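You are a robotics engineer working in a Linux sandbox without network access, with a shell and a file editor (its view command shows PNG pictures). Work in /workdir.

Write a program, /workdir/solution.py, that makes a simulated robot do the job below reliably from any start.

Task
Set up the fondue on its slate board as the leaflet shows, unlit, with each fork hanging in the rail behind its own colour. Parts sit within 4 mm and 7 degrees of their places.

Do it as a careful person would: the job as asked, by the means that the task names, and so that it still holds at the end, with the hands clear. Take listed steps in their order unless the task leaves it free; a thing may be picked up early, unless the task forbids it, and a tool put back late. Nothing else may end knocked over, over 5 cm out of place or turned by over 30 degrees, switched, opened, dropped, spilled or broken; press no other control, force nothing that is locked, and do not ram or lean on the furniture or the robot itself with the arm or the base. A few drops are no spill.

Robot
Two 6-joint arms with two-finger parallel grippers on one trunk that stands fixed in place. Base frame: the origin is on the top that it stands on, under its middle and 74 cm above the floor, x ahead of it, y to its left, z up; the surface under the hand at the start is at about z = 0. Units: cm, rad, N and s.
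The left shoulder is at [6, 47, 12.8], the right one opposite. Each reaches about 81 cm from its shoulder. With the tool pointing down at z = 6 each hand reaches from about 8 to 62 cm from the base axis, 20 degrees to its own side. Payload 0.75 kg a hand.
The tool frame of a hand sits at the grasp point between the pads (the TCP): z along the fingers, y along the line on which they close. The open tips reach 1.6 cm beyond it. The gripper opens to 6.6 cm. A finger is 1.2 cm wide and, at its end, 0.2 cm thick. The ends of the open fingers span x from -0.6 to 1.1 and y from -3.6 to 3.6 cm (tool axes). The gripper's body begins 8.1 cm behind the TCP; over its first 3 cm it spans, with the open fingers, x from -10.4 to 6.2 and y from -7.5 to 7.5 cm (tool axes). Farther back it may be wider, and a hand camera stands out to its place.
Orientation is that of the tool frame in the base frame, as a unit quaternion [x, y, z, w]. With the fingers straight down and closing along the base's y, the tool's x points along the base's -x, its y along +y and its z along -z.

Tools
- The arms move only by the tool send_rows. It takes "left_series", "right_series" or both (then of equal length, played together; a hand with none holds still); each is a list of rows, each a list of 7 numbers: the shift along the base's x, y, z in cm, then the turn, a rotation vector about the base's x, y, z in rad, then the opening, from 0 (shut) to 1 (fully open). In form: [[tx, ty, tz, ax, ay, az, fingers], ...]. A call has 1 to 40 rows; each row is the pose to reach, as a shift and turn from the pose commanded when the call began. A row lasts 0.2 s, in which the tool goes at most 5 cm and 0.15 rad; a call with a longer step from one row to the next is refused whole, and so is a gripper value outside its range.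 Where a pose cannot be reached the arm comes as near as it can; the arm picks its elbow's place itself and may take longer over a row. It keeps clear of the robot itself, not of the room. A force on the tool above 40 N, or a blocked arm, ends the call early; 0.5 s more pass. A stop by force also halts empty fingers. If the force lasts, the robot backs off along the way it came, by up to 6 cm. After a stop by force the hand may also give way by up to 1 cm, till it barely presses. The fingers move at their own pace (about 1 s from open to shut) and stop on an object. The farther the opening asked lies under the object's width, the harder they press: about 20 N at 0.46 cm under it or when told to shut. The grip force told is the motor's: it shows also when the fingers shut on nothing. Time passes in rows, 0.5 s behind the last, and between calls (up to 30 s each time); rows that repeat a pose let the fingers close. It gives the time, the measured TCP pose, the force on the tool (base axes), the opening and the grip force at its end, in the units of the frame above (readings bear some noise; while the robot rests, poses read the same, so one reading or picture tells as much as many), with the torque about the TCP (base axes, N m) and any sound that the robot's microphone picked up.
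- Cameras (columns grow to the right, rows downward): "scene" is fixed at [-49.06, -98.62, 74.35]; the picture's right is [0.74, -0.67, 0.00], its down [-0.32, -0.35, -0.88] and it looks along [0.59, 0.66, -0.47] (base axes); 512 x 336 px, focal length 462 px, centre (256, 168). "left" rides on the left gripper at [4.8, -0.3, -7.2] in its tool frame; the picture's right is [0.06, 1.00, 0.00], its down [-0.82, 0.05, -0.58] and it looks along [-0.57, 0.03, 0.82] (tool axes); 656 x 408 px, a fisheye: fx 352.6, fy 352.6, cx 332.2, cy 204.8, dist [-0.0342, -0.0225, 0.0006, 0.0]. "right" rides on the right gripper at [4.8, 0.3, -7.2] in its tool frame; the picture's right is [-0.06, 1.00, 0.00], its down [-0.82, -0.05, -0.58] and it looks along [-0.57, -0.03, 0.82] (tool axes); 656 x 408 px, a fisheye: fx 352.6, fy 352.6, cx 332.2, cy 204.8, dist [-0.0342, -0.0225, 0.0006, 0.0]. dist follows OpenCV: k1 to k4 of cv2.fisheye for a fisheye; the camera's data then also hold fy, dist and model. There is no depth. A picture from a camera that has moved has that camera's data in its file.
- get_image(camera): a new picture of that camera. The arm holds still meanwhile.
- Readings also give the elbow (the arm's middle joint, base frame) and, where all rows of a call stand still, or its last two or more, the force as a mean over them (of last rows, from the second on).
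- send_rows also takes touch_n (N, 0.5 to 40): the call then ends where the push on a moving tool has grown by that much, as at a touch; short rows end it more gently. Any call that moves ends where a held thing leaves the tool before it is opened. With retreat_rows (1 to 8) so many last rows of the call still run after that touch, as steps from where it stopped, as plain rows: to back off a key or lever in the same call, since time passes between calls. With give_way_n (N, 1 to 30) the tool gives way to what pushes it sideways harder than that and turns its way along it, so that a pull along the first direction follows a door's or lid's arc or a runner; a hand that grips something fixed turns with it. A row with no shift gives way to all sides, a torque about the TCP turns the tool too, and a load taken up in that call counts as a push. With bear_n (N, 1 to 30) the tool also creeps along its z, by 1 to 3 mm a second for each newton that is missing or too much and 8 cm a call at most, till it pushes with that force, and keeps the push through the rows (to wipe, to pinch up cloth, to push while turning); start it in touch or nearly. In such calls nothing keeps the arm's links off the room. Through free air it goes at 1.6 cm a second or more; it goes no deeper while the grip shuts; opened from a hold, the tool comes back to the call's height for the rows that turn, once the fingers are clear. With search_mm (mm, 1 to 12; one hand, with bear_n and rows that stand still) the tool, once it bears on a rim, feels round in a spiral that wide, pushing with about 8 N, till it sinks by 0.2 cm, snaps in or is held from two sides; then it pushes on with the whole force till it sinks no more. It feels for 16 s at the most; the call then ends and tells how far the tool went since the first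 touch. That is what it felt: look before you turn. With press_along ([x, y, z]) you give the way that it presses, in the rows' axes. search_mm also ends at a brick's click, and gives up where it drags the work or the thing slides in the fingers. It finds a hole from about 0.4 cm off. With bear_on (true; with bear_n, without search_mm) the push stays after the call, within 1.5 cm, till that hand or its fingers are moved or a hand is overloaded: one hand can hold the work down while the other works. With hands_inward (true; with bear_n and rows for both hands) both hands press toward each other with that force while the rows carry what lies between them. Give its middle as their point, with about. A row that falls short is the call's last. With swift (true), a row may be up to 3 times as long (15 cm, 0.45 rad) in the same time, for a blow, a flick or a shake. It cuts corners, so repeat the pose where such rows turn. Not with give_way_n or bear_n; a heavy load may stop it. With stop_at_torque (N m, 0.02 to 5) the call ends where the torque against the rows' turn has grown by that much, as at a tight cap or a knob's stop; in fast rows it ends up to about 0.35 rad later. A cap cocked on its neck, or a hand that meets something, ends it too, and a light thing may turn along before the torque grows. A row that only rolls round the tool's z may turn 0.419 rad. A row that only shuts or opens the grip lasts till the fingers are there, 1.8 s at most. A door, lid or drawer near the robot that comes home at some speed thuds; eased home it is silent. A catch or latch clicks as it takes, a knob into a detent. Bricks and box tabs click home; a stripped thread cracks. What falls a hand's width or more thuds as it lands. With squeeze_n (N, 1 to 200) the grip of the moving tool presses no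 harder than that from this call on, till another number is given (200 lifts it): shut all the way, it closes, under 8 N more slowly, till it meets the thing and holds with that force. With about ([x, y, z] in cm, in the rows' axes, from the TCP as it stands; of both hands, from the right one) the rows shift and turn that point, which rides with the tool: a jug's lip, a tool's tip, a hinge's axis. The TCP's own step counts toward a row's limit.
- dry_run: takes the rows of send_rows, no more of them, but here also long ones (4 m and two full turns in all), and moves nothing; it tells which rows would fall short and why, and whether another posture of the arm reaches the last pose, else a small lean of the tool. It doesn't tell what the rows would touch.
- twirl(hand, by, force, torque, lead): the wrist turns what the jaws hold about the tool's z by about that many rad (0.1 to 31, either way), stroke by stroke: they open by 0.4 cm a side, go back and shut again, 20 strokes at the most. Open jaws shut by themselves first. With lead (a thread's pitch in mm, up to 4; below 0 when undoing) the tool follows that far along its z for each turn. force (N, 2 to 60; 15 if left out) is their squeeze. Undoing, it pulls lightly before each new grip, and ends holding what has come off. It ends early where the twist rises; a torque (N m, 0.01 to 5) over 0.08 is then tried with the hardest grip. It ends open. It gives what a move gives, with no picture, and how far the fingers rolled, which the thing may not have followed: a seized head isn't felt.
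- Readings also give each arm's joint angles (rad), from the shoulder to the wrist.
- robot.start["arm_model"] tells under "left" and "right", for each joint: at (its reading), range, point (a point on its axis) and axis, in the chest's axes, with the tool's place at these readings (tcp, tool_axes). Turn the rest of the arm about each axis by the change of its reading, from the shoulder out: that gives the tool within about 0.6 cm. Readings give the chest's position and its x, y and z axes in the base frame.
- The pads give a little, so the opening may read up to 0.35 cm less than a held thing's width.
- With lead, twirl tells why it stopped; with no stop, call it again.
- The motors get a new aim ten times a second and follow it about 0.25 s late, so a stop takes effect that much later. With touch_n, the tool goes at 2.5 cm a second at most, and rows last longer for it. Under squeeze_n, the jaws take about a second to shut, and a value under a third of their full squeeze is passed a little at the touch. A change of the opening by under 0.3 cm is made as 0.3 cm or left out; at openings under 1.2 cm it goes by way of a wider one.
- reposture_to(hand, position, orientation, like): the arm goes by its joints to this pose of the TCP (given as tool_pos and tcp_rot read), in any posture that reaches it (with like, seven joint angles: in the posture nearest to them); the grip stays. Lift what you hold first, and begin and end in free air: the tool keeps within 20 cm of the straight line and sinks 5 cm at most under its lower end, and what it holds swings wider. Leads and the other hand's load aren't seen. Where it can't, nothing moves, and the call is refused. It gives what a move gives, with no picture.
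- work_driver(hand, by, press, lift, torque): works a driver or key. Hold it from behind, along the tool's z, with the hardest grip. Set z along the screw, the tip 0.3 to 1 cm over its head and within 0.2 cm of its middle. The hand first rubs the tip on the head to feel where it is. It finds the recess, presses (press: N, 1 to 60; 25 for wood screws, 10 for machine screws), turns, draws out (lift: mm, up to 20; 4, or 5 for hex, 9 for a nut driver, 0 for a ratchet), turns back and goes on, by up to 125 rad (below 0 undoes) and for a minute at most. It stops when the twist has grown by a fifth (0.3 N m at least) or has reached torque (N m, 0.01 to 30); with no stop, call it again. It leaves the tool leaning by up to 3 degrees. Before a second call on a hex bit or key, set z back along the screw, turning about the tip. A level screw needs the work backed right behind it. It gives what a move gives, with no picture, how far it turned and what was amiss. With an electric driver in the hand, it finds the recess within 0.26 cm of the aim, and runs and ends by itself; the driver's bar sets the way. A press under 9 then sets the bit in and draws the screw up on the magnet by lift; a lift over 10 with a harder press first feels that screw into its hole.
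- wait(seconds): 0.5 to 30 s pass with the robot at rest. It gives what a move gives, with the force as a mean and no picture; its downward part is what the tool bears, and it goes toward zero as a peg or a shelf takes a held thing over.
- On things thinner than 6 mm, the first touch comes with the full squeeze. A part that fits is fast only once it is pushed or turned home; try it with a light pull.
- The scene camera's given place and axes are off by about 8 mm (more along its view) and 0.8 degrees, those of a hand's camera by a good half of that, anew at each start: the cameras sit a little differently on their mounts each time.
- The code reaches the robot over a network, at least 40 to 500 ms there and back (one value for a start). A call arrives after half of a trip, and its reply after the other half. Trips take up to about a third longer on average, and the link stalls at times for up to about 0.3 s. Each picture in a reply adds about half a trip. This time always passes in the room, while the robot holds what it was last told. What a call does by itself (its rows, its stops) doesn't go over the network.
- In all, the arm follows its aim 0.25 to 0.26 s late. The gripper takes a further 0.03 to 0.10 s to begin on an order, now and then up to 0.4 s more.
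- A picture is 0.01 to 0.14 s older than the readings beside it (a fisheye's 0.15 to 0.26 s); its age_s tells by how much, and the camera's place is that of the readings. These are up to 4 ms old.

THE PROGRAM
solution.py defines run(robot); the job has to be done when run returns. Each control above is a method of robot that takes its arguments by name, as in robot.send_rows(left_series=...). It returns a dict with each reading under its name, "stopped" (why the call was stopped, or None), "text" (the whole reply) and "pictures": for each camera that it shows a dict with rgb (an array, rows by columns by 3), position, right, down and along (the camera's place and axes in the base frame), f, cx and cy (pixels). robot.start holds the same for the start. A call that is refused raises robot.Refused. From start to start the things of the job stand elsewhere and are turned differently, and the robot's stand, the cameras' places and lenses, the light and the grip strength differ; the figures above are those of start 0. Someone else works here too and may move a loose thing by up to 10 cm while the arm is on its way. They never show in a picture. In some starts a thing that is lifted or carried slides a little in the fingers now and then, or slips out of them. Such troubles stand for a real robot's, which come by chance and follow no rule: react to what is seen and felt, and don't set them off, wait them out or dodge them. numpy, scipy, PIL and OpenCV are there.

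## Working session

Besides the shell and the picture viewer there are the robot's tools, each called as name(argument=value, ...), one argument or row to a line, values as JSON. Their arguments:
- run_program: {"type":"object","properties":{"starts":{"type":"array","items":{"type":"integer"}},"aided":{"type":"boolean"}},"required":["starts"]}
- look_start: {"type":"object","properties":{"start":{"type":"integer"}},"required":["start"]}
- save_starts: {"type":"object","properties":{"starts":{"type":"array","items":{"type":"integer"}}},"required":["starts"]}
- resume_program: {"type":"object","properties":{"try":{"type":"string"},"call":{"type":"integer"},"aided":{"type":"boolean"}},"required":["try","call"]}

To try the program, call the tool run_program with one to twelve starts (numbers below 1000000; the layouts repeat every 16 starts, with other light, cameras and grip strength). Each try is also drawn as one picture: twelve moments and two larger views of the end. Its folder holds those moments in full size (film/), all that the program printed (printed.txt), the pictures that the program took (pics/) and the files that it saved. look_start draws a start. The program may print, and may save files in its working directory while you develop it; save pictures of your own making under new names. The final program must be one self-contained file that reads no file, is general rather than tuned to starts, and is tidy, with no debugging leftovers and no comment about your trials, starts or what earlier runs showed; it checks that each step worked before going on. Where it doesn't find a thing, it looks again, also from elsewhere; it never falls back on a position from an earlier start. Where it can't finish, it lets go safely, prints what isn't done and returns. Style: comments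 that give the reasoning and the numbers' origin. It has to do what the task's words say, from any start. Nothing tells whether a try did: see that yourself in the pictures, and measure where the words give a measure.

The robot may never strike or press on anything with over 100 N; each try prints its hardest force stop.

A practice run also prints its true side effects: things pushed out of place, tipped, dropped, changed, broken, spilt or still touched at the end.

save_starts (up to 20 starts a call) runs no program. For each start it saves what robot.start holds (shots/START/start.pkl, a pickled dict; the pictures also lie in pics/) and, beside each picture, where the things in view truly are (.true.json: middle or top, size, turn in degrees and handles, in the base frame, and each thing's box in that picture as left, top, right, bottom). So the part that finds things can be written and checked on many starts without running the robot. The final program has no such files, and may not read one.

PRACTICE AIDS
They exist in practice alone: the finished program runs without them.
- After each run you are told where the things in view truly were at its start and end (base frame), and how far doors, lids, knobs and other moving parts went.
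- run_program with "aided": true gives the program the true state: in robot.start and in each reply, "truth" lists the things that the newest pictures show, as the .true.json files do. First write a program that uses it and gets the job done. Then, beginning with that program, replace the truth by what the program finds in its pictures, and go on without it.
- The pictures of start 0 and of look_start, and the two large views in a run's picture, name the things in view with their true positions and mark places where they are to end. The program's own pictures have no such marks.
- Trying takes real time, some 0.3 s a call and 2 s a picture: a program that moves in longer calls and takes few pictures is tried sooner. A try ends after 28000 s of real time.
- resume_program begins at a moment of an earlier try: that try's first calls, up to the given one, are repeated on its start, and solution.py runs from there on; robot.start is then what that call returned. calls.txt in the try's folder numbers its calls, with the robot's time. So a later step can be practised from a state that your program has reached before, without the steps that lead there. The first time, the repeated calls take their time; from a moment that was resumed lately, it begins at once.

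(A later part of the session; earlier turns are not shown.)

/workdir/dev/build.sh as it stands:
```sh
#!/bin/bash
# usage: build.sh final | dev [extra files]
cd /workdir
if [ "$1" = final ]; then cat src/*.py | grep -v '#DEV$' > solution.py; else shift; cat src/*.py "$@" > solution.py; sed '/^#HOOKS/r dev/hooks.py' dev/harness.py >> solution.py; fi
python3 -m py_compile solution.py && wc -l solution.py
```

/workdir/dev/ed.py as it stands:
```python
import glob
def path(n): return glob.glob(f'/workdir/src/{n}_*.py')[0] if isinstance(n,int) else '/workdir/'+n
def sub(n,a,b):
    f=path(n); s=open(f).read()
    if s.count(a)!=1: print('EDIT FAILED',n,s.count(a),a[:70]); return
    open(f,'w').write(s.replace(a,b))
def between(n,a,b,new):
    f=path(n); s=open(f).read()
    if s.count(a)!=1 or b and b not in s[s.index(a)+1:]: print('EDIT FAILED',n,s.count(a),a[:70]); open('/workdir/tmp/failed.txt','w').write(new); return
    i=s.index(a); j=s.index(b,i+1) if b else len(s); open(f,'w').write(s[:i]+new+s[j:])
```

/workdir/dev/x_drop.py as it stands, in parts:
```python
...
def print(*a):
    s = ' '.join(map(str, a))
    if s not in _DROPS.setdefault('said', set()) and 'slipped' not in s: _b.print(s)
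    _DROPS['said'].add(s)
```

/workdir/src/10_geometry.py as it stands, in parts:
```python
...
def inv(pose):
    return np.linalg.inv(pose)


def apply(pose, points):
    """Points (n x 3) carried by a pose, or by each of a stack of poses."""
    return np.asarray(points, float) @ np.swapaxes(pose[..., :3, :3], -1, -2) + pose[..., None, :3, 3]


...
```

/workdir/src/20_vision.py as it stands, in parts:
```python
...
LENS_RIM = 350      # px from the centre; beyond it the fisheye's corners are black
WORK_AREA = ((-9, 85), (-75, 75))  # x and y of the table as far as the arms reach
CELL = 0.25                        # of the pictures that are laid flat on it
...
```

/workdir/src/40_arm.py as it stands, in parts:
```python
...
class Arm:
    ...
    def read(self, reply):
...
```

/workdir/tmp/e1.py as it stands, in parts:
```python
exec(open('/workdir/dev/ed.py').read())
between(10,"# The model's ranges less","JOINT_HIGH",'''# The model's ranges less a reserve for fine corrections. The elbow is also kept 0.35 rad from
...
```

View /workdir/tmp/b.png

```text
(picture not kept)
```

View /workdir/tmp/a.png

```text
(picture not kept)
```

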